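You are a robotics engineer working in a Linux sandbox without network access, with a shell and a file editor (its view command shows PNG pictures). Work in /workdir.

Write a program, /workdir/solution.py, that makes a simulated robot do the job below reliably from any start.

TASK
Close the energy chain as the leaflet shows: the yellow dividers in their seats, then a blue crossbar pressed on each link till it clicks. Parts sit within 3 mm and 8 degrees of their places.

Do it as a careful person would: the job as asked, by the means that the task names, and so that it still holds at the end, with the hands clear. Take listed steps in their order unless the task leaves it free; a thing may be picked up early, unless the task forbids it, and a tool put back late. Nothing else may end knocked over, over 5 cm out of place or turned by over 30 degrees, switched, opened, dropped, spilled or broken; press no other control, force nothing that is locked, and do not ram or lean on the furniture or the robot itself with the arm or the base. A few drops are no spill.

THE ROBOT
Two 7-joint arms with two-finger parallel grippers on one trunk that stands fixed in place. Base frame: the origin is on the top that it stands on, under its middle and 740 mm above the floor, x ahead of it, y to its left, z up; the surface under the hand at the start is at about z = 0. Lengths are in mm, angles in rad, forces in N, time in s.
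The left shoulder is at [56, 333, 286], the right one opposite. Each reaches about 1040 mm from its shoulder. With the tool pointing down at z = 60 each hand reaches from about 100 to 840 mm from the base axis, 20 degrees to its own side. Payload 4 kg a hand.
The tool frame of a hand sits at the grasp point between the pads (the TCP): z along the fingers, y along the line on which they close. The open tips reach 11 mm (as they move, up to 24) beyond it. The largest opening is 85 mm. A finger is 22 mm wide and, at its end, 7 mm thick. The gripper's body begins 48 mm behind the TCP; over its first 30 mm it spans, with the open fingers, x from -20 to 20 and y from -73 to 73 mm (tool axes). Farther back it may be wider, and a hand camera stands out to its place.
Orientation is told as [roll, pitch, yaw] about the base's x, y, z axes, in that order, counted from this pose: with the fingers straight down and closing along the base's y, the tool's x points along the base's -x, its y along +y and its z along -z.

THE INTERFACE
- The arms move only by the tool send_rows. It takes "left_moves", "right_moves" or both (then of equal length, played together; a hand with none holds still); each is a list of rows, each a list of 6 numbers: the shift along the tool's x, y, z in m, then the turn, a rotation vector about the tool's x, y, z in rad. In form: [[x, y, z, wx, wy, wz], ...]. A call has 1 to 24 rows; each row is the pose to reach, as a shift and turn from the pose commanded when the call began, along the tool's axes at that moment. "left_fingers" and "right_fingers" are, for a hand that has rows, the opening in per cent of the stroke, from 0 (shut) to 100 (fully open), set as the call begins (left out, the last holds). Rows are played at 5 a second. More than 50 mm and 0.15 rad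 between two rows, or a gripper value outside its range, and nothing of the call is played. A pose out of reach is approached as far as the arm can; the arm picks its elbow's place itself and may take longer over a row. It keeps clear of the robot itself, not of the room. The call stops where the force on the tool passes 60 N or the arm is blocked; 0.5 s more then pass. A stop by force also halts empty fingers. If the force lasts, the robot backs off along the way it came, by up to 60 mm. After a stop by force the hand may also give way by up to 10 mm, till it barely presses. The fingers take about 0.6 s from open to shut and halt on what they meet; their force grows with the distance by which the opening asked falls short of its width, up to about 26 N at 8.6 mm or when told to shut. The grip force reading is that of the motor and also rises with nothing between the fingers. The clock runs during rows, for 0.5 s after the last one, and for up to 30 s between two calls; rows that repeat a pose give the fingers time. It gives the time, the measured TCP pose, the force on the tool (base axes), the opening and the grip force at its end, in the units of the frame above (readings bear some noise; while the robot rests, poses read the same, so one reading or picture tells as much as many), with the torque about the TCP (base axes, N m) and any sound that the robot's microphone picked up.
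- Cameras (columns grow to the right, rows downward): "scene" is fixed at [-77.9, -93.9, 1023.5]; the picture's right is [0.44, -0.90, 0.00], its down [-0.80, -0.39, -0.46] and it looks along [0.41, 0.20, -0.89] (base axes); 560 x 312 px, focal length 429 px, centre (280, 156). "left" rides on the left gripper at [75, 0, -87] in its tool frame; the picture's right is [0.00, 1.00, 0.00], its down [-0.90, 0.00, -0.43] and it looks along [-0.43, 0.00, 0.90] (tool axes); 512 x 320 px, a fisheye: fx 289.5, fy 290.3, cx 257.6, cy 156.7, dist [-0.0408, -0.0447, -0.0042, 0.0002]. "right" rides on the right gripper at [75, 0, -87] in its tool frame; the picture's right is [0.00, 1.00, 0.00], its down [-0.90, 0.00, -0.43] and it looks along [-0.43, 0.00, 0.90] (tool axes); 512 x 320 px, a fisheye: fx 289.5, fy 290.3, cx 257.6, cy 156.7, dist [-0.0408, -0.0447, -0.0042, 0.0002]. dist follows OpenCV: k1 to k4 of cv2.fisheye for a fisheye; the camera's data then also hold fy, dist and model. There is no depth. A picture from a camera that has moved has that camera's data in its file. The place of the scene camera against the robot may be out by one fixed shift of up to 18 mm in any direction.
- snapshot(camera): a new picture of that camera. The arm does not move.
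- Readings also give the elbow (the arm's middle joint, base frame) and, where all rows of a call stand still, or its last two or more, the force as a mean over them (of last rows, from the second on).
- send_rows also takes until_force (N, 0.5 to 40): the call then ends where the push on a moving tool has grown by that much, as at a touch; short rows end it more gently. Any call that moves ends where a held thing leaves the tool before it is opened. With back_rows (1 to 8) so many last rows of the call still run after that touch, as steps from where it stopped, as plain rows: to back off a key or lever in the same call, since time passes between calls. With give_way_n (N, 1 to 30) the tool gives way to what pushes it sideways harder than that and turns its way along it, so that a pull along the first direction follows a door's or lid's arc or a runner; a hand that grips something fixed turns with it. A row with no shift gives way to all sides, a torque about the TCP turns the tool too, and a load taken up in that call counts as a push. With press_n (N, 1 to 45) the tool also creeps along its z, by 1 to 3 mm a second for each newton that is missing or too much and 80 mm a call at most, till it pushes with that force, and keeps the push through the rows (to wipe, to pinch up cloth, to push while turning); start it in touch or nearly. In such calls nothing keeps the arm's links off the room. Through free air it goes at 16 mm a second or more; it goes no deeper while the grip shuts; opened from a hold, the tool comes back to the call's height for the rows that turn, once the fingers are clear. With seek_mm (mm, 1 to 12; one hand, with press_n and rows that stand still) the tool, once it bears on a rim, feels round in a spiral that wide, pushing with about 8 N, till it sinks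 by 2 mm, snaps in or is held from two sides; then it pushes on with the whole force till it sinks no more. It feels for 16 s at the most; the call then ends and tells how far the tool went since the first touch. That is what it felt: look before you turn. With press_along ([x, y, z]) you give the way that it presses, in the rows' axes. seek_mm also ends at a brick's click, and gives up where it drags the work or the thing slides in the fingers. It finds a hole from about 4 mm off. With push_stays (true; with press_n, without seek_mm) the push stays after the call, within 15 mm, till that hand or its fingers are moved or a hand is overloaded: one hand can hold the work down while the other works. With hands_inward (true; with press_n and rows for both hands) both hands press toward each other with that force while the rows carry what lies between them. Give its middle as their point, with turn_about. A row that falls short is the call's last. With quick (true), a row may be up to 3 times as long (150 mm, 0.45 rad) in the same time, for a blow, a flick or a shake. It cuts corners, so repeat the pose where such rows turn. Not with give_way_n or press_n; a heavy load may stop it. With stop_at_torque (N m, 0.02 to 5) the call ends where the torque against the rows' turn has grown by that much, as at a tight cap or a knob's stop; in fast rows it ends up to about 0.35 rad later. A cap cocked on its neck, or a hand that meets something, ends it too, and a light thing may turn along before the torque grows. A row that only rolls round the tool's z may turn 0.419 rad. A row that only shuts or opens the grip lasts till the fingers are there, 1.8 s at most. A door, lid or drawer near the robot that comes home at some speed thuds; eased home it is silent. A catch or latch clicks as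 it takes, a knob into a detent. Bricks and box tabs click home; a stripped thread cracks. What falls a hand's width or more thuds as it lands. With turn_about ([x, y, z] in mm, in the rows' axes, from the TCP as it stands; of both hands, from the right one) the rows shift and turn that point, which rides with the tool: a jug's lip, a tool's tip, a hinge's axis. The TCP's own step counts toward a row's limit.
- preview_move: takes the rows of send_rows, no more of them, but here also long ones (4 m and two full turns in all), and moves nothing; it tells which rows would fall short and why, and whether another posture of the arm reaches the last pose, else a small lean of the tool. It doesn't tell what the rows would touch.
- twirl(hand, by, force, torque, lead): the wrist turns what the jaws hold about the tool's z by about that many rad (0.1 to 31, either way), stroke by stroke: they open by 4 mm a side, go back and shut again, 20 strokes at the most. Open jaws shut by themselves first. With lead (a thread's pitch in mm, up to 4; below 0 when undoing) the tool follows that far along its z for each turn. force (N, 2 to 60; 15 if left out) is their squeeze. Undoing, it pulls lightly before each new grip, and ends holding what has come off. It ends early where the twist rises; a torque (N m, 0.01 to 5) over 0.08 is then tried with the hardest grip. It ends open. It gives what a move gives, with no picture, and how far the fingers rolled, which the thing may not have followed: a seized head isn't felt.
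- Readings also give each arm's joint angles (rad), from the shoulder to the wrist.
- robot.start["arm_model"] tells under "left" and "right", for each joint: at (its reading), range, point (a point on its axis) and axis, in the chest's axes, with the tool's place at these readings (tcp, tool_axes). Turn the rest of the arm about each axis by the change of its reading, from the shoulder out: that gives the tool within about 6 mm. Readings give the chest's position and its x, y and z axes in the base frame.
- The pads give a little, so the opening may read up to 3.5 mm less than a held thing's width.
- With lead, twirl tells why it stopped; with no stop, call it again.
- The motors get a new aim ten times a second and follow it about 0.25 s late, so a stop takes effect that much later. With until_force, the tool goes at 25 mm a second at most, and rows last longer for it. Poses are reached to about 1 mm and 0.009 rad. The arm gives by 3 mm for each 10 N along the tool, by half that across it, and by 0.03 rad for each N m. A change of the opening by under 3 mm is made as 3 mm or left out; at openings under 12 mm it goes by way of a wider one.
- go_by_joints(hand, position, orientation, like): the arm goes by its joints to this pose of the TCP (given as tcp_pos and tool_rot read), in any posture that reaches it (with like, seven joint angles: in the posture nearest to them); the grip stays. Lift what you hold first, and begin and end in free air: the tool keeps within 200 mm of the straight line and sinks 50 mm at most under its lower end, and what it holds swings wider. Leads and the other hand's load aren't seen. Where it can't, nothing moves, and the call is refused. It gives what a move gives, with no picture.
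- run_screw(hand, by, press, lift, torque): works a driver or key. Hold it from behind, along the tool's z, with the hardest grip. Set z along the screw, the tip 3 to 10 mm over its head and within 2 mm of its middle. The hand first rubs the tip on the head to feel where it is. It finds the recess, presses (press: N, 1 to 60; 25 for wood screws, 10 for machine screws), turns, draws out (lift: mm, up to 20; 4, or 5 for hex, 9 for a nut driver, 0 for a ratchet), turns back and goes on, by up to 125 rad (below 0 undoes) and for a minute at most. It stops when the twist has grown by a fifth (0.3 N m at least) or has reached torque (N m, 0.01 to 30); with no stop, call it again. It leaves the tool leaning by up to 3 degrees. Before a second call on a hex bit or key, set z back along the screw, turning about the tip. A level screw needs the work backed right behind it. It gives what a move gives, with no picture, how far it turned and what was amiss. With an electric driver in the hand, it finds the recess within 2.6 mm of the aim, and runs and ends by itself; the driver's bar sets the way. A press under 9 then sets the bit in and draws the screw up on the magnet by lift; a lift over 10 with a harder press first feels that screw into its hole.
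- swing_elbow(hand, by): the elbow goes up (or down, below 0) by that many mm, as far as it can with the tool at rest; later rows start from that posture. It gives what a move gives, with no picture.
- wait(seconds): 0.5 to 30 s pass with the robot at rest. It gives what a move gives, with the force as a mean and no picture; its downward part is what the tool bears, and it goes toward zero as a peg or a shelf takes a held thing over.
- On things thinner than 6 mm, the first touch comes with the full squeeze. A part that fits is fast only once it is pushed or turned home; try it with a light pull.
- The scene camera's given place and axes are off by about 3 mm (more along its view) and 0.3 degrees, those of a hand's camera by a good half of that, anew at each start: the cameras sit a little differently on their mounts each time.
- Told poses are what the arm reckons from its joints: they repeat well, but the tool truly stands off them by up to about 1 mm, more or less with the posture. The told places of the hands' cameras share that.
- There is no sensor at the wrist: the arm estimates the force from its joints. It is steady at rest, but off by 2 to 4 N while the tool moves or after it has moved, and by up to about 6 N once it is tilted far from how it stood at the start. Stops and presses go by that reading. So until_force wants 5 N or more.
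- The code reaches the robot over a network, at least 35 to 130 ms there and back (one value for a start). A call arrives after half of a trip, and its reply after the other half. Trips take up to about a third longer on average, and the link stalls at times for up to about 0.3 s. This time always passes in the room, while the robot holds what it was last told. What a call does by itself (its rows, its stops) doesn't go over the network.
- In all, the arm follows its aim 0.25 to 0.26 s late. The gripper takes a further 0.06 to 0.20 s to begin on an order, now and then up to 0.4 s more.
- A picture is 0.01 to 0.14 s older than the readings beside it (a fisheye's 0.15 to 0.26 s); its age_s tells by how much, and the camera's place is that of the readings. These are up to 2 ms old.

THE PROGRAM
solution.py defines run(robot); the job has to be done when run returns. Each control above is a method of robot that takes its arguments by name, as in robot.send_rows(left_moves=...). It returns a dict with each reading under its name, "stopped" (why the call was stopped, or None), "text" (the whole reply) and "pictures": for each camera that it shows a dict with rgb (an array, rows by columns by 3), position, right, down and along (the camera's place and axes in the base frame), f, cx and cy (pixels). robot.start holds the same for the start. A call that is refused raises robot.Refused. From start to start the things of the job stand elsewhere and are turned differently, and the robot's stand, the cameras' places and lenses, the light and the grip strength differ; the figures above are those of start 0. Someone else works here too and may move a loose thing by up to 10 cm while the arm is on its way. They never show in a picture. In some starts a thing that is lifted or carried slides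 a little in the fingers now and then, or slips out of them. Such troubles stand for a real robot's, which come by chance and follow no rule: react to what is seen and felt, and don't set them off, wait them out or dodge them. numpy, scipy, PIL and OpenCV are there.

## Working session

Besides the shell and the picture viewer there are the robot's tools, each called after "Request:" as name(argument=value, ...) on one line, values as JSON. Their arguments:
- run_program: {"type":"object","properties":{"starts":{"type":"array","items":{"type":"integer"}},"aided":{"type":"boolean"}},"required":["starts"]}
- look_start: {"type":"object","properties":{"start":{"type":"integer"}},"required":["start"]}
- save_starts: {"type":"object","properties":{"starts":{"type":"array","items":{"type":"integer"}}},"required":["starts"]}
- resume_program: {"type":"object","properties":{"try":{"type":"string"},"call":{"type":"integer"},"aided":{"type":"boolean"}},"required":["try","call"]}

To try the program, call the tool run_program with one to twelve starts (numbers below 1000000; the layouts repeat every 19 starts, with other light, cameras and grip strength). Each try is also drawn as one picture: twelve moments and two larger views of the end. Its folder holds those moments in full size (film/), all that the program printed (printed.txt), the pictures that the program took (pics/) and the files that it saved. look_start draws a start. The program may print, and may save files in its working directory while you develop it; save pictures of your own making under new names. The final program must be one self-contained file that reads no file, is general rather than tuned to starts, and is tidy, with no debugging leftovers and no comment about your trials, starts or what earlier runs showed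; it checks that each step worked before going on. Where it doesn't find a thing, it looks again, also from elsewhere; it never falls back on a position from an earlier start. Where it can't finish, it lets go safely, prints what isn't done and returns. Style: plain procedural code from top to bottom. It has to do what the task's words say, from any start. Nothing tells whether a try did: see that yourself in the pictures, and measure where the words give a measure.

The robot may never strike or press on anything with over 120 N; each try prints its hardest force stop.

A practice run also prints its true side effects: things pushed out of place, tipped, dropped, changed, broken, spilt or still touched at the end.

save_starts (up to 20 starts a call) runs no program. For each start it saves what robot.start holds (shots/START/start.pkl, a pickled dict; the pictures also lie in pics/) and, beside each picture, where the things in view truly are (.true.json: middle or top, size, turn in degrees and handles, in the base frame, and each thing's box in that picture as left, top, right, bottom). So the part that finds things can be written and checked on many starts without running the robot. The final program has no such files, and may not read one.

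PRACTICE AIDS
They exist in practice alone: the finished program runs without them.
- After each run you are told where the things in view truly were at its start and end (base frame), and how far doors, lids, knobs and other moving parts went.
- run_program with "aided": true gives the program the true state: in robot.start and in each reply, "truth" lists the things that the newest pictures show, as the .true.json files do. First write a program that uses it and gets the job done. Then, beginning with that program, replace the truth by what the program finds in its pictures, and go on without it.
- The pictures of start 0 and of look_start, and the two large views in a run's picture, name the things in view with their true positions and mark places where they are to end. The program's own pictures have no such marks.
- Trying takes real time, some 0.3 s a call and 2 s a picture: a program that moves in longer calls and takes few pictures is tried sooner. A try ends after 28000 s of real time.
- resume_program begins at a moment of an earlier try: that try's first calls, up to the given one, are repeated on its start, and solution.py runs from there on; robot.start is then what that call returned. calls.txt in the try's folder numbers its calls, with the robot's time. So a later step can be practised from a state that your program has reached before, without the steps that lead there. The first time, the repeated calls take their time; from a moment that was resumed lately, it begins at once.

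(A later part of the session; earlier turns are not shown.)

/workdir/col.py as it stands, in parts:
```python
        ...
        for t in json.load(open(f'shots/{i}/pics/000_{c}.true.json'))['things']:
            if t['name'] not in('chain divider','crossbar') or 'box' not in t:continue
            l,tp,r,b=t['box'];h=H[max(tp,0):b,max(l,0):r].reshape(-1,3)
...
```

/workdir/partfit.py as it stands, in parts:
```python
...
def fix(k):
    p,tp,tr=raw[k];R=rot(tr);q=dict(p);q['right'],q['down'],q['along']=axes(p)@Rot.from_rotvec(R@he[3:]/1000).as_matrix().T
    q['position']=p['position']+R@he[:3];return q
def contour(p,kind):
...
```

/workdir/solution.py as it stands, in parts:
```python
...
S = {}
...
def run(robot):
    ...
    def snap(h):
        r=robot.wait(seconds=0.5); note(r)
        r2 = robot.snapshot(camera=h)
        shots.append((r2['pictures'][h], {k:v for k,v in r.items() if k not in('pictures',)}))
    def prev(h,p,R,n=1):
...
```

```bash
cd /workdir; mkdir -p src; cat > src/a_head.py <<'EOF'
"""Close the energy chain: six dividers into their seats, then a crossbar on each of the six links.

Lengths are in mm, angles in rad. A pose is (x, y, z, roll, pitch, yaw), a frame its 4 x 4 matrix.
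Hand frame: origin at the TCP, x away from the camera, y along the closing line, z up to the wrist.
Chain frame: origin on the table under its middle, x toward the orange cable, y toward link 1.
Part frame: origin under the standing part, x along its long side, z up.
"""
import itertools
from types import SimpleNamespace

import cv2
import numpy as np
from numpy.linalg import inv, norm
from scipy.ndimage import map_coordinates
from scipy.spatial.transform import Rotation

# The robot
HANDS = ('right', 'left')
SIDE = {'right': -1, 'left': 1}
SHOULDER = {hand: np.array([60.0, 330.0 * SIDE[hand], 286.0]) for hand in HANDS}
WRIST = 309.5               # from the TCP up to the wrist's joint
TIP = 24.5                  # from the TCP down to the tips of nearly shut fingers
CAMERA = np.array([-75.0, 0.0, 87.0])
TOOL_AXES = np.diag([-1.0, 1.0, -1.0, 1.0])
PARKED = {'right': (380, -400, 330, 0, 0, -1.0), 'left': (165, 715, 330, 0, 0, 2.3)}

# The chain
LINKS = (2.5 - np.arange(6)) * 55.0
SEAT_X, PLATE_Z, FLOOR_Z, RIM_Z, WALL_Z = 12.8, 5.8, 12.1, 20.4, 49.4
CABLES = ((28.7, 18.2, 4.6), (0.0, 21.1, 3.7), (-28.7, 18.2, 4.6))      # x, z, radius

# The parts, as boxes from their lowest to their highest corner
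SHAPE = {
    'divider': np.array([[[-9, -6, 0], [9, 6, 8]], [[-9, -2, 0], [9, 2, 29]]], float),
    'crossbar': np.array([[[-42, -10, 9.5], [42, 10, 14.5]], [[-42, -10, 0], [-37, 10, 14.5]],
                          [[37, -10, 0], [42, 10, 14.5]]], float),
}
HUE = {'divider': (37, 62), 'crossbar': (205, 238)}
SATURATION = {'divider': 0.42, 'crossbar': 0.30}
RESTS = {                   # roll, pitch and height of the part's origin for each way it can rest
    'divider': {'standing': (0, 0, 0), 'flat': (1.76, 0, 7.4), 'on edge': (0, np.pi / 2, 9)},
    'crossbar': {'standing': (0, 0, 0), 'on edge': (np.pi / 2, 0, 10), 'upturned': (np.pi, 0, 14.5)},
}

job = SimpleNamespace()     # the robot, its last readings and all that is known of the table


# ---------------------------------------------------------------- geometry

def frame(pose):
    """The frame of a pose, or the frames of an array of poses."""
    pose = np.asarray(pose, float)
    out = np.zeros(pose.shape[:-1] + (4, 4))
    turns = Rotation.from_euler('xyz', pose[..., 3:].reshape(-1, 3)).as_matrix()
    out[..., :3, :3] = turns.reshape(pose.shape[:-1] + (3, 3))
    out[..., :3, 3] = pose[..., :3]
    out[..., 3, 3] = 1
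    return out


def pose_of(matrix, near_yaw=0.0):
    """The pose of a frame, with the yaw that lies nearest to near_yaw."""
    pose = np.r_[matrix[:3, 3], Rotation.from_matrix(matrix[:3, :3]).as_euler('xyz')]
    pose[5] = near_yaw + wrap(pose[5] - near_yaw)
    return pose


def wrap(angle, period=2 * np.pi):
    return (angle + period / 2) % period - period / 2


def shift(x=0.0, y=0.0, z=0.0):
    return frame([x, y, z, 0, 0, 0])


def turn(roll=0.0, pitch=0.0, yaw=0.0):
    return frame([0, 0, 0, roll, pitch, yaw])


def apply(matrix, points):
    return np.asarray(points, float) @ np.swapaxes(matrix[..., :3, :3], -1, -2) + (
        matrix[..., None, :3, 3] if matrix.ndim > 2 else matrix[:3, 3])


def angle_between(a, b):
    return norm(Rotation.from_matrix(a[:3, :3].T @ b[:3, :3]).as_rotvec())


def corners(boxes):
    pick = np.array(list(itertools.product((False, True), repeat=3)))
    return np.where(pick, boxes[:, None, 1], boxes[:, None, 0]).reshape(-1, 3)


def box_distance(points, boxes):
    """Signed distance of each point from the nearest of the boxes."""
    boxes = np.asarray(boxes, float)
    over = np.maximum(boxes[:, 0] - points[..., None, :], points[..., None, :] - boxes[:, 1])
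    return (norm(np.maximum(over, 0), axis=-1) + np.minimum(over.max(-1), 0)).min(-1)


def hidden(points, eye, boxes):
    """Whether one of the boxes lies between each point and the eye."""
    boxes = np.asarray(boxes, float)
    way = (eye - points)[:, None] + 1e-9
    a, b = (boxes[:, 0] - points[:, None]) / way, (boxes[:, 1] - points[:, None]) / way
    enter, leave = np.minimum(a, b).max(2), np.maximum(a, b).min(2)
    return ((leave > enter) & (enter > 0.004) & (enter < 1)).any(1)


# ---------------------------------------------------------------- pictures

def take_picture(hand):
    """A new picture of a hand's camera, with its colours balanced on the grey things in it."""
    shot = job.robot.snapshot(camera=hand)['pictures'][hand]
    return prepare(shot, hand, frame(hand_pose(hand)), job.now[hand + '_gripper_width'])


def prepare(shot, hand, hand_frame, opening):
    rgb = shot['rgb'].astype(np.float32) + 4
    sample = rgb[::4, ::4].reshape(-1, 3)
    sample = sample[(sample.min(1) > 50) & (sample.max(1) < 250)]
    casts, cast = np.log(sample[:, [0, 2]] / sample[:, [1]]), np.zeros(2)
    for width in (0.25, 0.15, 0.1):
        grey = np.abs(casts - cast).max(1) < width
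        cast = np.median(casts[grey], 0) if grey.any() else cast
    rgb /= np.exp([cast[0], 0, cast[1]]).astype(np.float32)
    smooth = cv2.GaussianBlur(rgb, (0, 0), 0.6)
    told = np.eye(4)
    told[:3] = np.column_stack([shot['right'], shot['down'], shot['along'], shot['position']])
    return SimpleNamespace(
        hand=hand, hand_frame=hand_frame, opening=opening, told=told, eye=told @ frame(mount(hand)),
        focal=np.array([shot['f'], shot['fy']]), centre=np.array([shot['cx'], shot['cy']]),
        lens=np.r_[np.asarray(shot['dist'])[::-1], 1], grey=smooth.mean(2),
        yellowness=smooth[..., :2].mean(2) - smooth[..., 2], hsv=cv2.cvtColor(smooth, cv2.COLOR_RGB2HSV))


def mount(hand, beliefs=None):
    """How far a hand's camera truly stands off its told pose."""
    first = 4 + 6 * HANDS.index(hand)
    return (job.beliefs if beliefs is None else beliefs)[first:first + 6]


def chain_frame(beliefs=None):
    x, y, z, yaw = (job.beliefs if beliefs is None else beliefs)[:4]
    return frame([x, y, z, 0, 0, yaw])


def project(pic, points, eye=None):
    """The pixels of points through the fisheye lens."""
    seen = apply(inv(pic.eye if eye is None else eye), points)
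    radius = norm(seen[..., :2], axis=-1) + 1e-9
    angle = np.minimum(np.arctan2(radius, seen[..., 2]), 1.3)
    return pic.centre + pic.focal * seen[..., :2] * (angle * np.polyval(pic.lens, angle ** 2) / radius)[..., None]


def rays(pic, pixels):
    """The directions, in the base frame, in which these pixels look."""
    flat = (np.asarray(pixels, float) - pic.centre) / pic.focal
    radius = norm(flat, axis=-1, keepdims=True) + 1e-9
    angle = radius
    for _ in range(8):
        angle = radius / np.polyval(pic.lens, np.minimum(angle, 1.3) ** 2)
    return np.concatenate([flat * np.sin(angle) / radius, np.cos(angle)], -1) @ pic.eye[:3, :3].T


def behind_hand(pic, points, margin=1.5):
    """Whether the camera's own fingers may hide these points."""
    half = pic.opening / 2
    tip = TIP - 13.5 * (pic.opening / 85) ** 3
    one = np.array([[[-11, half, -tip], [11, half + 7, 40]], [[-11, half + 7, 6 - tip], [11, half + 14, 40]],
                    [[-18, half + 1, 36 - tip], [20, 75, 70]]]) + [[-margin], [margin]]
    other = (one * [1, -1, 1])[:, [0, 1]]
    other[:, :, 1] = other[:, ::-1, 1]
    to_hand = inv(pic.hand_frame)
    return hidden(apply(to_hand, points), apply(to_hand, pic.eye[:3, 3]), np.r_[one, other])


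def in_picture(pic, pixels, margin=4):
    rows, columns = pic.grey.shape
    inside = ((pixels >= margin) & (pixels < np.array([columns, rows]) - 1 - margin)).all(-1)
    return inside & (norm((pixels - pic.centre) / pic.focal, axis=-1) < 0.88)


def colour_mask(pic, hues, saturation):
    hue, sat, value = np.moveaxis(pic.hsv, 2, 0)
    return ((hue > hues[0]) & (hue < hues[1]) & (sat > saturation) & (sat * value > 18)).astype(np.uint8)


def sample(image, pixels):
    return map_coordinates(image, [pixels[..., 1], pixels[..., 0]], order=1, mode='nearest')


def snap_to_edges(image, pixels, normals, reach):
    """Moves pixels along their normals to where the image rises most steeply; gives that rise too."""
    steps = np.arange(-reach - 1, reach + 1.01, 0.25)
    lines = pixels[:, None] + steps[:, None] * normals[:, None]
    along = (normals[:, ::-1] * [1, -1])[:, None]
    profile = sum(sample(image, lines + k * along) for k in (-1, 0, 1)) / 3
    rise = (profile[:, 8:] - profile[:, :-8] + profile[:, 6:-2] - profile[:, 2:-6]) / 3
    best = rise.argmax(1)
    inner = np.clip(best, 1, rise.shape[1] - 2)
    before, peak, after = (rise[np.arange(len(best)), inner + k] for k in (-1, 0, 1))
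    offset = steps[inner + 4] + 0.25 * np.clip((after - before) / (4 * peak - 2 * before - 2 * after + 1e-6), -1, 1)
    return pixels + offset[:, None] * normals, np.where(best == inner, peak, 0)


def top_view(pic, image, grid):
    """An image of the picture as it falls on a grid of points; NaN where they aren't seen."""
    pixels = project(pic, grid)
    seen = in_picture(pic, pixels) & ~behind_hand(pic, grid.reshape(-1, 3)).reshape(grid.shape[:2])
    return np.where(seen, sample(image.astype(np.float32), pixels), np.nan)


def table_grid(height):
    x, y = np.meshgrid(np.arange(0, 720, 3.0), np.arange(-600, 950, 3.0), indexing='ij')
    return np.dstack([x, y, np.full_like(x, height)])


# ---------------------------------------------------------------- seeing the chain and the leaflets

def chain_edges(eye):
    """Points on the chain's edges that an eye can see, with their directions and their brighter sides."""
    edges = []

    def add(start, end, bright):
        for share in (0.125, 0.375, 0.625, 0.875):
            edges.append((np.add(start, np.subtract(end, start) * share), np.subtract(end, start), bright))

    for link, y in enumerate(LINKS):
        for side, end in itertools.product((-1, 1), repeat=2):
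            facing = (eye[1] - y) * end - 14
            if facing > 0 or facing > -20 or link % 2:
                z = PLATE_Z if facing > 0 else FLOOR_Z
                add((7 * side, y + 13.9 * end, z), (20 * side, y + 13.9 * end, z), (0, end, 0))
            add((37 * side, y + 11.9 * end, WALL_Z), (42 * side, y + 11.9 * end, WALL_Z), (0, end, 0))
            if abs(y + 23 * end) < 155:
                add((37 * side, y + 23.1 * end, WALL_Z), (44 * side, y + 23.1 * end, WALL_Z), (0, -end, 0))
            if eye[0] * side < 45:
                add((45.9 * side, y + 13 * end, WALL_Z), (45.9 * side, y + 22 * end, WALL_Z), (side, 0, 0))
            bright = -side if eye[0] * side > 36 else side
            add((35.9 * side, y + 13 * end, WALL_Z), (35.9 * side, y + 22 * end, WALL_Z), (bright, 0, 0))
            if link % 2 == 0:
                x = SEAT_X * side
                add((x - 4, y + 10.4 * end, RIM_Z), (x + 4, y + 10.4 * end, RIM_Z), (0, end, 0))
                add((x + 6.6 * end, y - 6, RIM_Z), (x + 6.6 * end, y + 6, RIM_Z), (end, 0, 0))
        for (x, z, radius), side in itertools.product(CABLES if link % 2 else (), (-1, 1)):
            out = np.array([eye[2] - z, 0, x - eye[0]]) * side / np.hypot(eye[2] - z, x - eye[0])
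            add(radius * out + (x, y - 9, z), radius * out + (x, y + 9, z), -out)
    points, directions, brights = (np.array(column, float) for column in zip(*edges))
    solids = [[(35.8, -165, 0), (45.2, 165, WALL_Z - 0.4)], [(-45.2, -165, 0), (-35.8, 165, WALL_Z - 0.4)],
              [(-45, 170, 0), (45, 182, 42)], [(-45, -182, 0), (45, -170, 42)]]
    solids += [[(x - r, -170, z - 0.6 * r), (x + r, 170, z + 0.6 * r)] for x, z, r in CABLES]
    seen = ~hidden(points, eye, solids)
    return points[seen], directions[seen], brights[seen]


def fit_chain(pic):
    """Fits the chain's edges to a picture, and so refines the chain's place and the camera's mount.

    Gives the chain's frame as it stands against the hand in this picture, or None if it doesn't fit.
    """
    def chain_seen(values):
        slack = pic.hand_frame @ frame(values[16:]) @ inv(pic.hand_frame)
        return slack @ chain_frame(values)

    def pixels_of(values, points):
        return project(pic, apply(chain_seen(values), points), pic.told @ frame(mount(pic.hand, values)))

    prior = np.r_[job.beliefs, np.zeros(6)]
    prior_weight = np.diag(np.r_[np.zeros(16), np.repeat([0.4, 0.0015], 3) ** -2])
    prior_weight[:16, :16] = inv(job.doubt)
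    nudges = np.diag(np.r_[1, 1, 1, 0.01, np.tile(np.repeat([1, 0.01], 3), 3)] * 0.01)
    coloured = cv2.dilate(sum(colour_mask(pic, HUE[kind], SATURATION[kind]) for kind in SHAPE), np.ones((7, 7)))
    points, directions, brights = chain_edges(apply(inv(chain_frame()), pic.eye[:3, 3]))
    pixels = pixels_of(prior, points)
    usable = (in_picture(pic, pixels, 8) & (sample(coloured, pixels) == 0)
              & ~behind_hand(pic, apply(chain_frame(), points), 3))
    if usable.sum() < 40:
        return None
    points, directions, brights = points[usable], directions[usable], brights[usable]
    values = prior.copy()
    for reach in (5, 4, 3, 2, 1.5, 1.5):
        pixels = pixels_of(values, points)
        normals = (pixels_of(values, points + 0.01 * directions) - pixels)[:, ::-1] * [1, -1]
        normals *= np.sign((normals * (pixels_of(values, points + 0.1 * brights) - pixels)).sum(1))[:, None]
        normals /= norm(normals, axis=1, keepdims=True) + 1e-12
        found, rise = snap_to_edges(pic.grey, pixels, normals, reach)
        errors = ((pixels - found) * normals).sum(1)
        slopes = np.column_stack([((pixels_of(values + nudge, points) - pixels) * normals).sum(1) / nudge.sum()
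                                  for nudge in nudges])
        step = np.zeros(22)
        for _ in range(6):
            left = errors + slopes @ step
            weights = (rise > 2.5) * np.minimum(rise / 15, 1) ** 2 / (1 + (left / (0.25 * reach)) ** 2)
            weight = slopes.T @ (slopes * weights[:, None]) + prior_weight
            step = -np.linalg.solve(weight, slopes.T @ (weights * errors) + prior_weight @ (values - prior))
        values += step
    pic.agreement = np.mean((rise > 2.5) & (np.abs(left) < 0.7))
    if pic.agreement < 0.4:
        return None
    job.beliefs, job.doubt = values[:16], inv(weight)[:16, :16]
    pic.eye = pic.told @ frame(mount(pic.hand))
    return chain_seen(values)


def find_chain(pics):
    """Finds the orange cable in top views of the pictures, then fits the chain round it."""
    grid = table_grid(CABLES[0][1])
    orange = np.max([np.nan_to_num(top_view(pic, colour_mask(pic, (12, 31), 0.55), grid)) for pic in pics], 0)
    joined = cv2.dilate((orange > 0.5).astype(np.uint8), np.ones((3, 3)))
    count, labels = cv2.connectedComponents(joined)
    for label in range(1, count):
        spots = grid[(labels == label) & (orange > 0.5)][:, :2]
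        if len(spots) < 120:
            continue
        middle = spots.mean(0)
        along, across = np.linalg.svd(spots - middle, full_matrices=False)[2]
        reach = (spots - middle) @ along
        if abs(np.ptp(reach) - 328) > 22 or np.std((spots - middle) @ across) > 6:
            continue
        middle += along * (reach.min() + reach.max()) / 2
        for way in sorted((along, -along), key=lambda way: -way[1]):
            yaw = np.arctan2(-way[0], way[1])
            job.beliefs = np.r_[middle - CABLES[0][0] * np.array([np.cos(yaw), np.sin(yaw)]), 0, yaw, np.zeros(12)]
            job.doubt = np.diag(np.r_[5, 5, 0.4, 0.02, np.tile(np.repeat([1.2, 0.003], 3), 2)] ** 2)
            nearest_first = sorted(pics, key=lambda pic: norm(project(pic, job.beliefs[:3]) - pic.centre))
            if [pic for pic in nearest_first if fit_chain(pic) is not None]:
                return True
    return False


def find_leaflets(pics):
    """The frames of the leaflets' lower edges: straight steps from the table to white card."""
    grid = table_grid(0)
    rises, seen = np.zeros(grid.shape[:2]), np.zeros(grid.shape[:2])
    for pic in pics:
        light = np.log(top_view(pic, pic.hsv[..., 2] * (1 - pic.hsv[..., 1]) + 30, grid))
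        ahead = np.minimum(np.roll(light, -2, 0), np.roll(light, -3, 0))
        behind = np.maximum(np.roll(light, 2, 0), np.roll(light, 4, 0))
        rise = np.clip((ahead - behind) / 0.15, -0.2, 1)
        rises += np.nan_to_num(rise)
        seen += np.isfinite(rise)
    edge = np.where(seen > 0, rises / np.maximum(seen, 1), 0).astype(np.float32)
    edge[apply(inv(chain_frame()), grid)[..., 0] < 100] = 0
    leaflets = []
    for _ in range(2):
        tries = []
        for yaw in np.arange(-0.3, 0.301, 0.01):
            line = np.zeros((45, 141), np.float32)
            line[np.round(22 - np.sin(yaw) * np.arange(-70, 71)).astype(int), np.arange(141)] = 1 / 141
            score = cv2.filter2D(edge, -1, line, borderType=cv2.BORDER_CONSTANT)
            tries.append((score.max(), *grid.reshape(-1, 3)[score.argmax()], 0, 0, yaw))
        score, *pose = max(tries)
        if score > 0.35:
            leaflets.append(frame(pose))
            edge[np.abs(apply(inv(leaflets[-1]), grid)[..., 1]) < 240] = 0
    return leaflets


# ---------------------------------------------------------------- seeing the parts

def outline_gap(kind, frames, pic, directions):
    """How many pixels each ray passes outside a part's outline, for each of the part's frames."""
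    boxes = SHAPE[kind]
    half = (boxes[:, 1] - boxes[:, 0]) / 2
    back = inv(frames)
    eye = apply(back, pic.eye[None, :3, 3]) - boxes.mean(1)
    signs = np.array([np.roll((0, a, b), axis) for axis in range(3) for a in (-1, 1) for b in (-1, 1)])
    on_outline = (signs * eye[:, :, None] > half[:, None]).sum(-1) == 1
    normals = np.cross(signs * half[:, None] - eye[:, :, None], signs == 0)
    normals *= np.sign((normals * eye[:, :, None]).sum(-1, keepdims=True)) / norm(normals, axis=-1, keepdims=True)
    gaps = normals @ (back[:, None, :3, :3] @ directions.T)
    return np.where(on_outline[..., None], gaps, -1).max(2).min(1) * pic.focal[0]


def find_blobs(pic, kind):
    """The patches of a part's colour: their masks, and the rays through the free part of their outlines."""
    mask = cv2.morphologyEx(colour_mask(pic, HUE[kind], SATURATION[kind]), cv2.MORPH_CLOSE, np.ones((2, 2)))
    colour = pic.yellowness if kind == 'divider' else -pic.yellowness
    blobs = []
    for outline in cv2.findContours(mask, cv2.RETR_EXTERNAL, cv2.CHAIN_APPROX_NONE)[0]:
        if cv2.contourArea(outline) < 15:
            continue
        filled = cv2.drawContours(np.zeros_like(mask), [outline], 0, 1, -1)
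        pixels = outline[:, 0].astype(float)
        inward = (np.roll(pixels, -2, 0) - np.roll(pixels, 2, 0))[:, ::-1] * [1, -1]
        inward /= norm(inward, axis=1, keepdims=True) + 1e-9
        pixels, rise = snap_to_edges(colour, pixels - 0.5 * inward, inward, 1.75)
        directions = rays(pic, pixels)
        free = in_picture(pic, pixels, 2) & ~behind_hand(pic, pic.eye[:3, 3] + 400 * directions)
        directions = directions[free & (rise > 3)]
        if len(directions) >= 10:
            blobs.append(SimpleNamespace(mask=filled, middle=rays(pic, outline[:, 0].mean(0)), whole=free.all(),
                                         outline=directions[::1 + len(directions) // 120]))
    return blobs


def fit_outline(kind, pic, outline, base, poses, spread, rounds=10):
    """Moves the frames base @ frame(pose) till the part's outline meets the rays.

    spread tells how far each of a pose's six numbers may stray. Gives the best frame and its misfit.
    """
    first = np.array(poses, float).reshape(-1, 6)
    free = np.flatnonzero(spread)
    stiffness = np.diag((0.5 / np.asarray(spread, float)[free]) ** 2)
    nudges = np.r_[np.zeros((1, 6)), np.diag(np.repeat([0.02, 0.001], 3))[free]]
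    poses = first.copy()
    for scale in np.geomspace(6, 0.6, rounds):
        frames = base @ frame(poses[:, None] + nudges).reshape(-1, 4, 4)
        gaps = outline_gap(kind, frames, pic, outline).reshape(len(poses), len(nudges), -1)
        slopes = (gaps[:, 1:] - gaps[:, :1]) / nudges[1:].sum(1)[:, None]
        weighted = slopes / (1 + (gaps[:, :1] / scale) ** 2)
        pull = weighted @ gaps[:, 0, :, None] + stiffness @ (poses - first)[:, free, None]
        step = np.linalg.solve(weighted @ np.swapaxes(slopes, 1, 2) + stiffness, pull)[..., 0]
        poses[:, free] -= np.clip(step, -np.repeat([10, 0.3], 3)[free], np.repeat([10, 0.3], 3)[free])
    frames = base @ frame(poses)
    misfits = np.minimum(np.abs(outline_gap(kind, frames, pic, outline)), 4).mean(1)
    return frames[misfits.argmin()], misfits.min()


def overlap(kind, pic, part_frame, mask):
    """The share that a part's expected picture and a mask have in common, where fingers hide neither."""
    spots = np.r_[project(pic, apply(part_frame, corners(SHAPE[kind]))), np.argwhere(mask)[:, ::-1]]
    low = np.maximum(spots.min(0) - 1, 0).astype(int)
    high = np.minimum(spots.max(0) + 2, mask.shape[::-1]).astype(int)
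    if (high <= low).any():
        return 0.0
    pixels = np.mgrid[low[0]:high[0], low[1]:high[1]].reshape(2, -1).T
    directions = rays(pic, pixels)
    free = ~behind_hand(pic, pic.eye[:3, 3] + 400 * directions)
    expected = outline_gap(kind, part_frame[None], pic, directions)[0] < 0
    seen = mask[pixels[:, 1], pixels[:, 0]] > 0
    return (expected & seen & free).sum() / max(((expected | seen) & free).sum(), 1)


def find_loose_parts(pic, kind, near=None, radius=np.inf):
    """The parts of a kind that the picture shows resting on the table."""
    parts, eye = [], pic.eye[:3, 3]
    middle = corners(SHAPE[kind]).mean(0)
    for blob in find_blobs(pic, kind):
        if blob.middle[2] > -0.4:
            continue
        distance = (middle[2] - eye[2]) / blob.middle[2]
        spot = eye + blob.middle * distance
        size = np.sqrt(blob.mask.sum()) * distance / pic.focal[0] / {'divider': 20, 'crossbar': 44}[kind]
        if not 0.55 < size < 1.5 or (near is not None and norm(spot[:2] - near[:2]) > radius):
            continue
        fits = []
        for rest, (roll, pitch, height) in RESTS[kind].items():
            yaws = np.arange(0, np.pi if rest == 'standing' else 2 * np.pi, np.pi / 6)
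            poses = np.array([[0, 0, height + job.beliefs[2], roll, pitch, yaw] for yaw in yaws])
            poses[:, :2] = spot[:2] - apply(frame(poses), middle[None])[:, 0, :2]
            found, misfit = fit_outline(kind, pic, blob.outline, np.eye(4), poses, (50, 50, 0, 0, 0, 3))
            fits.append(SimpleNamespace(kind=kind, rest=rest, frame=found, misfit=misfit, whole=blob.whole,
                                        distance=distance, overlap=overlap(kind, pic, found, blob.mask)))
        parts.append(min(fits, key=lambda fit: fit.misfit - fit.overlap - 0.1 * (fit.rest == 'standing')))
    return parts
EOF
cat > src/b_move.py <<'EOF'


# ---------------------------------------------------------------- moving the hands

def azimuth(hand, point):
    """The direction of a point from an arm's base, counted on from the way that it faces."""
    way = np.asarray(point)[..., :2] - SHOULDER[hand][:2]
    return np.arctan2(way[..., 1], way[..., 0])


def wrist_of(poses):
    return apply(frame(poses), [[0, 0, WRIST]])[..., 0, :]


def easy_yaw(hand, pose):
    """The yaw at which the wrist's last joint stands in the middle of its range."""
    return azimuth(hand, wrist_of(pose)) + SIDE[hand] * 2.75


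def hand_pose(hand):
    """The measured pose; its yaw counts whole turns as the wrist's last joint does."""
    pose = np.r_[job.now[hand + '_tcp_pos'], job.now[hand + '_tool_rot']].astype(float)
    by_joint = easy_yaw(hand, pose) - SIDE[hand] * job.now[hand + '_joint angles'][6]
    pose[5] = by_joint + wrap(pose[5] - by_joint)
    return pose


def rows_for(hand, poses):
    steps = inv(frame(hand_pose(hand)) @ TOOL_AXES) @ frame(poses) @ TOOL_AXES
    return np.c_[steps[:, :3, 3] / 1000, Rotation.from_matrix(steps[:, :3, :3]).as_rotvec()].tolist()


def send(hand, rows, opening=None, **options):
    if opening is not None:
        options[hand + '_fingers'] = float(np.clip(opening / 0.85, 0, 100))
    job.now = job.robot.send_rows(**{hand + '_moves': rows}, **options)
    return job.now['stopped']


def set_fingers(hand, opening):
    send(hand, [[0.0] * 6] * 3, opening)


def follow(hand, poses, opening=None, **options):
    """Plays a path in calls of twenty rows; tells whether it ran to its end."""
    for first in range(0, len(poses), 20):
        rows = rows_for(hand, poses[first:first + 20])
        if send(hand, rows + rows[-1:] * (first + 20 >= len(poses)), opening, **options):
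            return False
    return True


def line(start, end, step=30.0):
    count = int(max(norm(end[:3] - start[:3]) / step, np.abs(end[3:] - start[3:]).sum() / 0.12)) + 1
    return np.linspace(start, end, count + 1)[1:]


def move(hand, pose, step=30.0, opening=None, **options):
    return follow(hand, line(hand_pose(hand), np.asarray(pose, float), step), opening, **options)


def arc(hand, start, end):
    """A path on which the wrist swings round the arm's base, so that it stays within its reach."""
    ends = wrist_of(np.array([start, end]))
    share = np.linspace(0, 1, 200)
    angle = np.interp(share, (0, 1), azimuth(hand, ends))
    radius = np.interp(share, (0, 1), norm(ends[:, :2] - SHOULDER[hand][:2], axis=1))
    poses = start + share[:, None] * (end - start)
    poses[:, :2] += SHOULDER[hand][:2] + radius[:, None] * np.c_[np.cos(angle), np.sin(angle)] - wrist_of(poses)[:, :2]
    steps = np.diff(poses, axis=0)
    length = np.cumsum(np.maximum(norm(steps[:, :3], axis=1) / 40, np.abs(steps[:, 3:]).sum(1) / 0.13))
    if length[-1] < 0.02:
        return poses[-1:]
    stops = np.linspace(0, length[-1], int(length[-1]) + 2)[1:]
    return np.column_stack([np.interp(stops, np.r_[0, length], column) for column in poses.T])


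def raised(pose, height):
    return np.asarray(pose, float) + (0, 0, height, 0, 0, 0)


def hand_balls(opening):
    """Balls (x, y, z, radius) that cover the hand and the wrist."""
    half = opening / 2
    balls = [(0, 0, 80, 40), (0, 0, 125, 40), (42, 0, 100, 24), (-82, 0, 98, 23),
             (0, 0, 170, 40), (0, 0, 220, 40), (0, 0, 270, 46), (0, 0, WRIST, 50)]
    for side in (-1, 1):
        balls += [(x, side * (half + 3), -20, 5) for x in (-7, 0, 7)]
        balls += [(x, side * (half + 7), z, 8) for x in (-5, 5) for z in (-12, 0)]
        balls += [(0, side * (half + 14), 22, 20), (0, side * (half / 2 + 32), 45, 21), (0, side * 52, 70, 21),
                  (-60, side * 30, 157, 27)]
    return np.array(balls, float)


def rod_distance(points, start, end, radius):
    along = np.subtract(end, start)
    share = np.clip((points - start) @ along / (along @ along), 0, 1)
    return norm(points - start - share[..., None] * along, axis=-1) - radius


def room(hand, poses, opening=30.0):
    """How far the hand stays, at each pose, from the robot's body, the leaflets and the ends of its reach."""
    poses = np.atleast_2d(poses)
    balls = hand_balls(opening)
    points = apply(frame(poses), balls[:, :3])
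    other = HANDS[1 - HANDS.index(hand)]
    gaps = [rod_distance(points, (0, 0, -50), (0, 0, 20), 48), rod_distance(points, (-10, 0, 100), (-200, 0, 800), 24),
            box_distance(points, [[(-100, -26, 60), (72, 26, 100)]]),
            rod_distance(points, SHOULDER[other], wrist_of(np.array(PARKED[other])) + (0, 0, 300), 50)]
    for shoulder in SHOULDER.values():
        gaps += [rod_distance(points, shoulder * (1, 1, 0), shoulder, 48), norm(points - shoulder, axis=-1) - 68]
    gaps = [gap - 8 for gap in gaps]
    for leaflet in job.leaflets:
        card = box_distance(apply(inv(leaflet @ turn(pitch=0.54)), points), [[(0, -212, 0), (300, 212, 305)]])
        behind = apply(inv(leaflet), points)
        gaps.append(np.maximum(card, np.maximum(behind[..., 0] - 200, behind[..., 2] - 268)) - 8)
    reach = norm(wrist_of(poses) - SHOULDER[hand], axis=1)
    spin = 2.9 - np.abs(poses[:, 5] - easy_yaw(hand, poses))
    return np.min([(np.min(gaps, 0) - balls[:, 3]).min(1), reach - 248, 722 - reach, 60 * spin], 0)


def routes(hand, start, end, lowest):
    """Paths that go up from start, across and down to end, the roomiest of the low ones first."""
    paths = []
    for height in (lowest, 170, 250, 330):
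        up, over = (raised(pose, max(height - pose[2], 0)) for pose in (start, end))
        inward = (up + over) / 2
        inward[0] = job.beliefs[0]
        for across in ([arc(hand, up, over)], [line(up, over, 40)], [arc(hand, up, inward), arc(hand, inward, over)]):
            path = np.vstack([line(start, up)[:None if up[2] > start[2] + 0.5 else 0], *across,
                              line(over, end)[:None if over[2] > end[2] + 0.5 else 0]])
            least = min(room(hand, path).min(), 15)
            paths.append((len(path) - 3 * least, least, path))
    enough = min(room(hand, np.array([start, end])).min() - 4, 0)
    return [path for _, least, path in sorted(paths, key=lambda entry: entry[0]) if least >= enough]


def reachable(hand, path):
    picks = np.unique(np.linspace(0, len(path) - 1, 24).round().astype(int))
    return 'fall short' not in job.robot.preview_move(**{hand + '_moves': rows_for(hand, path[picks])})['text']


def travel(hand, pose, opening=None, lowest=110.0, then=()):
    """Takes a hand to a pose above the table, if the robot can go there and on to the poses in then."""
    for path in routes(hand, hand_pose(hand), np.asarray(pose, float), lowest)[:3]:
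        if reachable(hand, np.vstack([path, *then])):
            return follow(hand, path, opening)
    return False


def use(hand):
    """Gives the table to one hand: the other one goes out of its way."""
    other = HANDS[1 - HANDS.index(hand)]
    if norm(hand_pose(other)[:3] - PARKED[other][:3]) > 20:
        travel(other, PARKED[other], lowest=170)


def survey_pose(hand, y, backward):
    """A pose from which the camera looks at the far or the near half of the table."""
    pose = np.array([0, 0, 0, 0, 0.55 * backward, 0])
    pose[:3] = np.array([315, y, 400]) - apply(frame(pose), CAMERA)
    return pose
EOF
cat > src/t_survey.py <<'EOF'

def run(robot):
    import pickle
    job.robot, job.now = robot, robot.start
    job.beliefs, job.leaflets = np.zeros(16), []
    job.beliefs[0] = 300
    shots = []
    for hand, ys in (('left', (520,)), ('right', (130, -90))):
        use(hand)
        for k, y in enumerate(ys):
            for backward in ((0, 1), (1, 0))[k % 2]:
                pose = survey_pose(hand, y, backward)
                ok = travel(hand, pose, 85, lowest=280)
                shot = robot.snapshot(camera=hand)['pictures'][hand]
                shots.append((shot, hand, frame(hand_pose(hand)), job.now[hand + '_gripper_width']))
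                print(hand, y, backward, ok, np.round(hand_pose(hand), 2), job.now[hand + '_joint angles'], job.now['t'])
    pickle.dump(shots, open('shots.pkl', 'wb'))
EOF
cat src/a_head.py src/b_move.py src/t_survey.py > solution.py
python3 - <<'EOF'
import sys; sys.path.insert(0,'/workdir')
import pickle, numpy as np, solution as S
S.job.beliefs=np.zeros(16); S.job.beliefs[0]=300; S.job.leaflets=[]
for i in (0,7,4):
    S.job.now=pickle.load(open(f'/workdir/shots/{i}/start.pkl','rb'))
    for h,y in (('left',520),('right',130),('right',-90)):
        for b in (0,1):
            p=S.survey_pose(h,y,b)
            print(h,np.round(S.hand_pose(h),2),np.round(p,2),np.round(S.room(h,p)),np.round(S.easy_yaw(h,p),2),[len(r) for r in S.routes(h,S.hand_pose(h),p,280)][:4], np.round(S.room(h,np.array(S.PARKED[h]))))
EOF
```

```text
left [431.9 330.3 298.    0.   -0.    0. ] [390. 520. 313.   0.   0.   0.] [-22.] 3.27 [5, 5, 5, 5] [69.]
left [431.9 330.3 298.    0.   -0.    0. ] [333.47 520.   286.63   0.     0.55   0.  ] [-16.] 3.16 [6, 6, 6, 6] [69.]
right [374.6 -32.5 302.6  -0.    0.    0. ] [390. 130. 313.   0.   0.   0.] [63.] -1.8 [5, 5, 5, 5] [56.]
right [374.6 -32.5 302.6  -0.    0.    0. ] [333.47 130.   286.63   0.     0.55   0.  ] [36.] -1.94 [5, 5, 5, 5] [56.]
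right [374.6 -32.5 302.6  -0.    0.    0. ] [390. -90. 313.   0.   0.   0.] [47.] -2.12 [2, 2, 2, 2] [56.]
right [374.6 -32.5 302.6  -0.    0.    0. ] [333.47 -90.   286.63   0.     0.55   0.  ] [39.] -2.25 [5, 5, 5, 5] [56.]
left [ 64.3  801.8  309.2    0.     0.     6.28] [390. 520. 313.   0.   0.   0.] [-22.] 3.27 [49, 49, 49, 50] [69.]
left [ 64.3  801.8  309.2    0.     0.     6.28] [333.47 520.   286.63   0.     0.55   0.  ] [-16.] 3.16 [53, 53, 53, 54] [69.]
right [375.8   3.6 342.2   0.    0.    0. ] [390. 130. 313.   0.   0.   0.] [63.] -1.8 [4, 4, 4, 4] [56.]
right [375.8   3.6 342.2   0.    0.    0. ] [333.47 130.   286.63   0.     0.55   0.  ] [36.] -1.94 [5, 5, 5, 5] [56.]
right [375.8   3.6 342.2   0.    0.    0. ] [390. -90. 313.   0.   0.   0.] [47.] -2.12 [3, 3, 3, 3] [56.]
right [375.8   3.6 342.2   0.    0.    0. ] [333.47 -90.   286.63   0.     0.55   0.  ] [39.] -2.25 [5, 5, 5, 5] [56.]
left [390.5  596.9  349.9    0.     0.     6.29] [390. 520. 313.   0.   0.   0.] [-22.] 3.27 [49, 49, 49, 50] [69.]
left [390.5  596.9  349.9    0.     0.     6.29] [333.47 520.   286.63   0.     0.55   0.  ] [-16.] 3.16 [53, 53, 53, 54] [69.]
right [376.3  13.1 365.4   0.    0.    0. ] [390. 130. 313.   0.   0.   0.] [63.] -1.8 [4, 4, 4, 4] [56.]
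right [376.3  13.1 365.4   0.    0.    0. ] [333.47 130.   286.63   0.     0.55   0.  ] [36.] -1.94 [5, 5, 5, 5] [56.]
right [376.3  13.1 365.4   0.    0.    0. ] [390. -90. 313.   0.   0.   0.] [47.] -2.12 [3, 3, 3, 3] [56.]
right [376.3  13.1 365.4   0.    0.    0. ] [333.47 -90.   286.63   0.     0.55   0.  ] [39.] -2.25 [5, 5, 5, 5] [56.]
```

```bash
cd /workdir; python3 - <<'EOF'
s=open('src/b_move.py').read()
i=s.index('def survey_pose')
s=s[:i]+'''def survey_pose(hand, y, lean):
    """A pose with the camera high above the table at y; a lean turns its view to the table's other half."""
    x, yaw = (315, 0) if hand == 'right' else (290, np.pi)
    pose = np.array([0, 0, 0, 0, lean, yaw], float)
    pose[:3] = np.array([x, y, 400]) - apply(frame(pose), CAMERA)
    return pose
'''
open('src/b_move.py','w').write(s)
s=open('src/t_survey.py').read().replace('((0, 1), (1, 0))','((0, .55), (.55, 0))')
open('src/t_survey.py','w').write(s)
EOF
cat src/a_head.py src/b_move.py src/t_survey.py > solution.py
```

```text
(no output)
```

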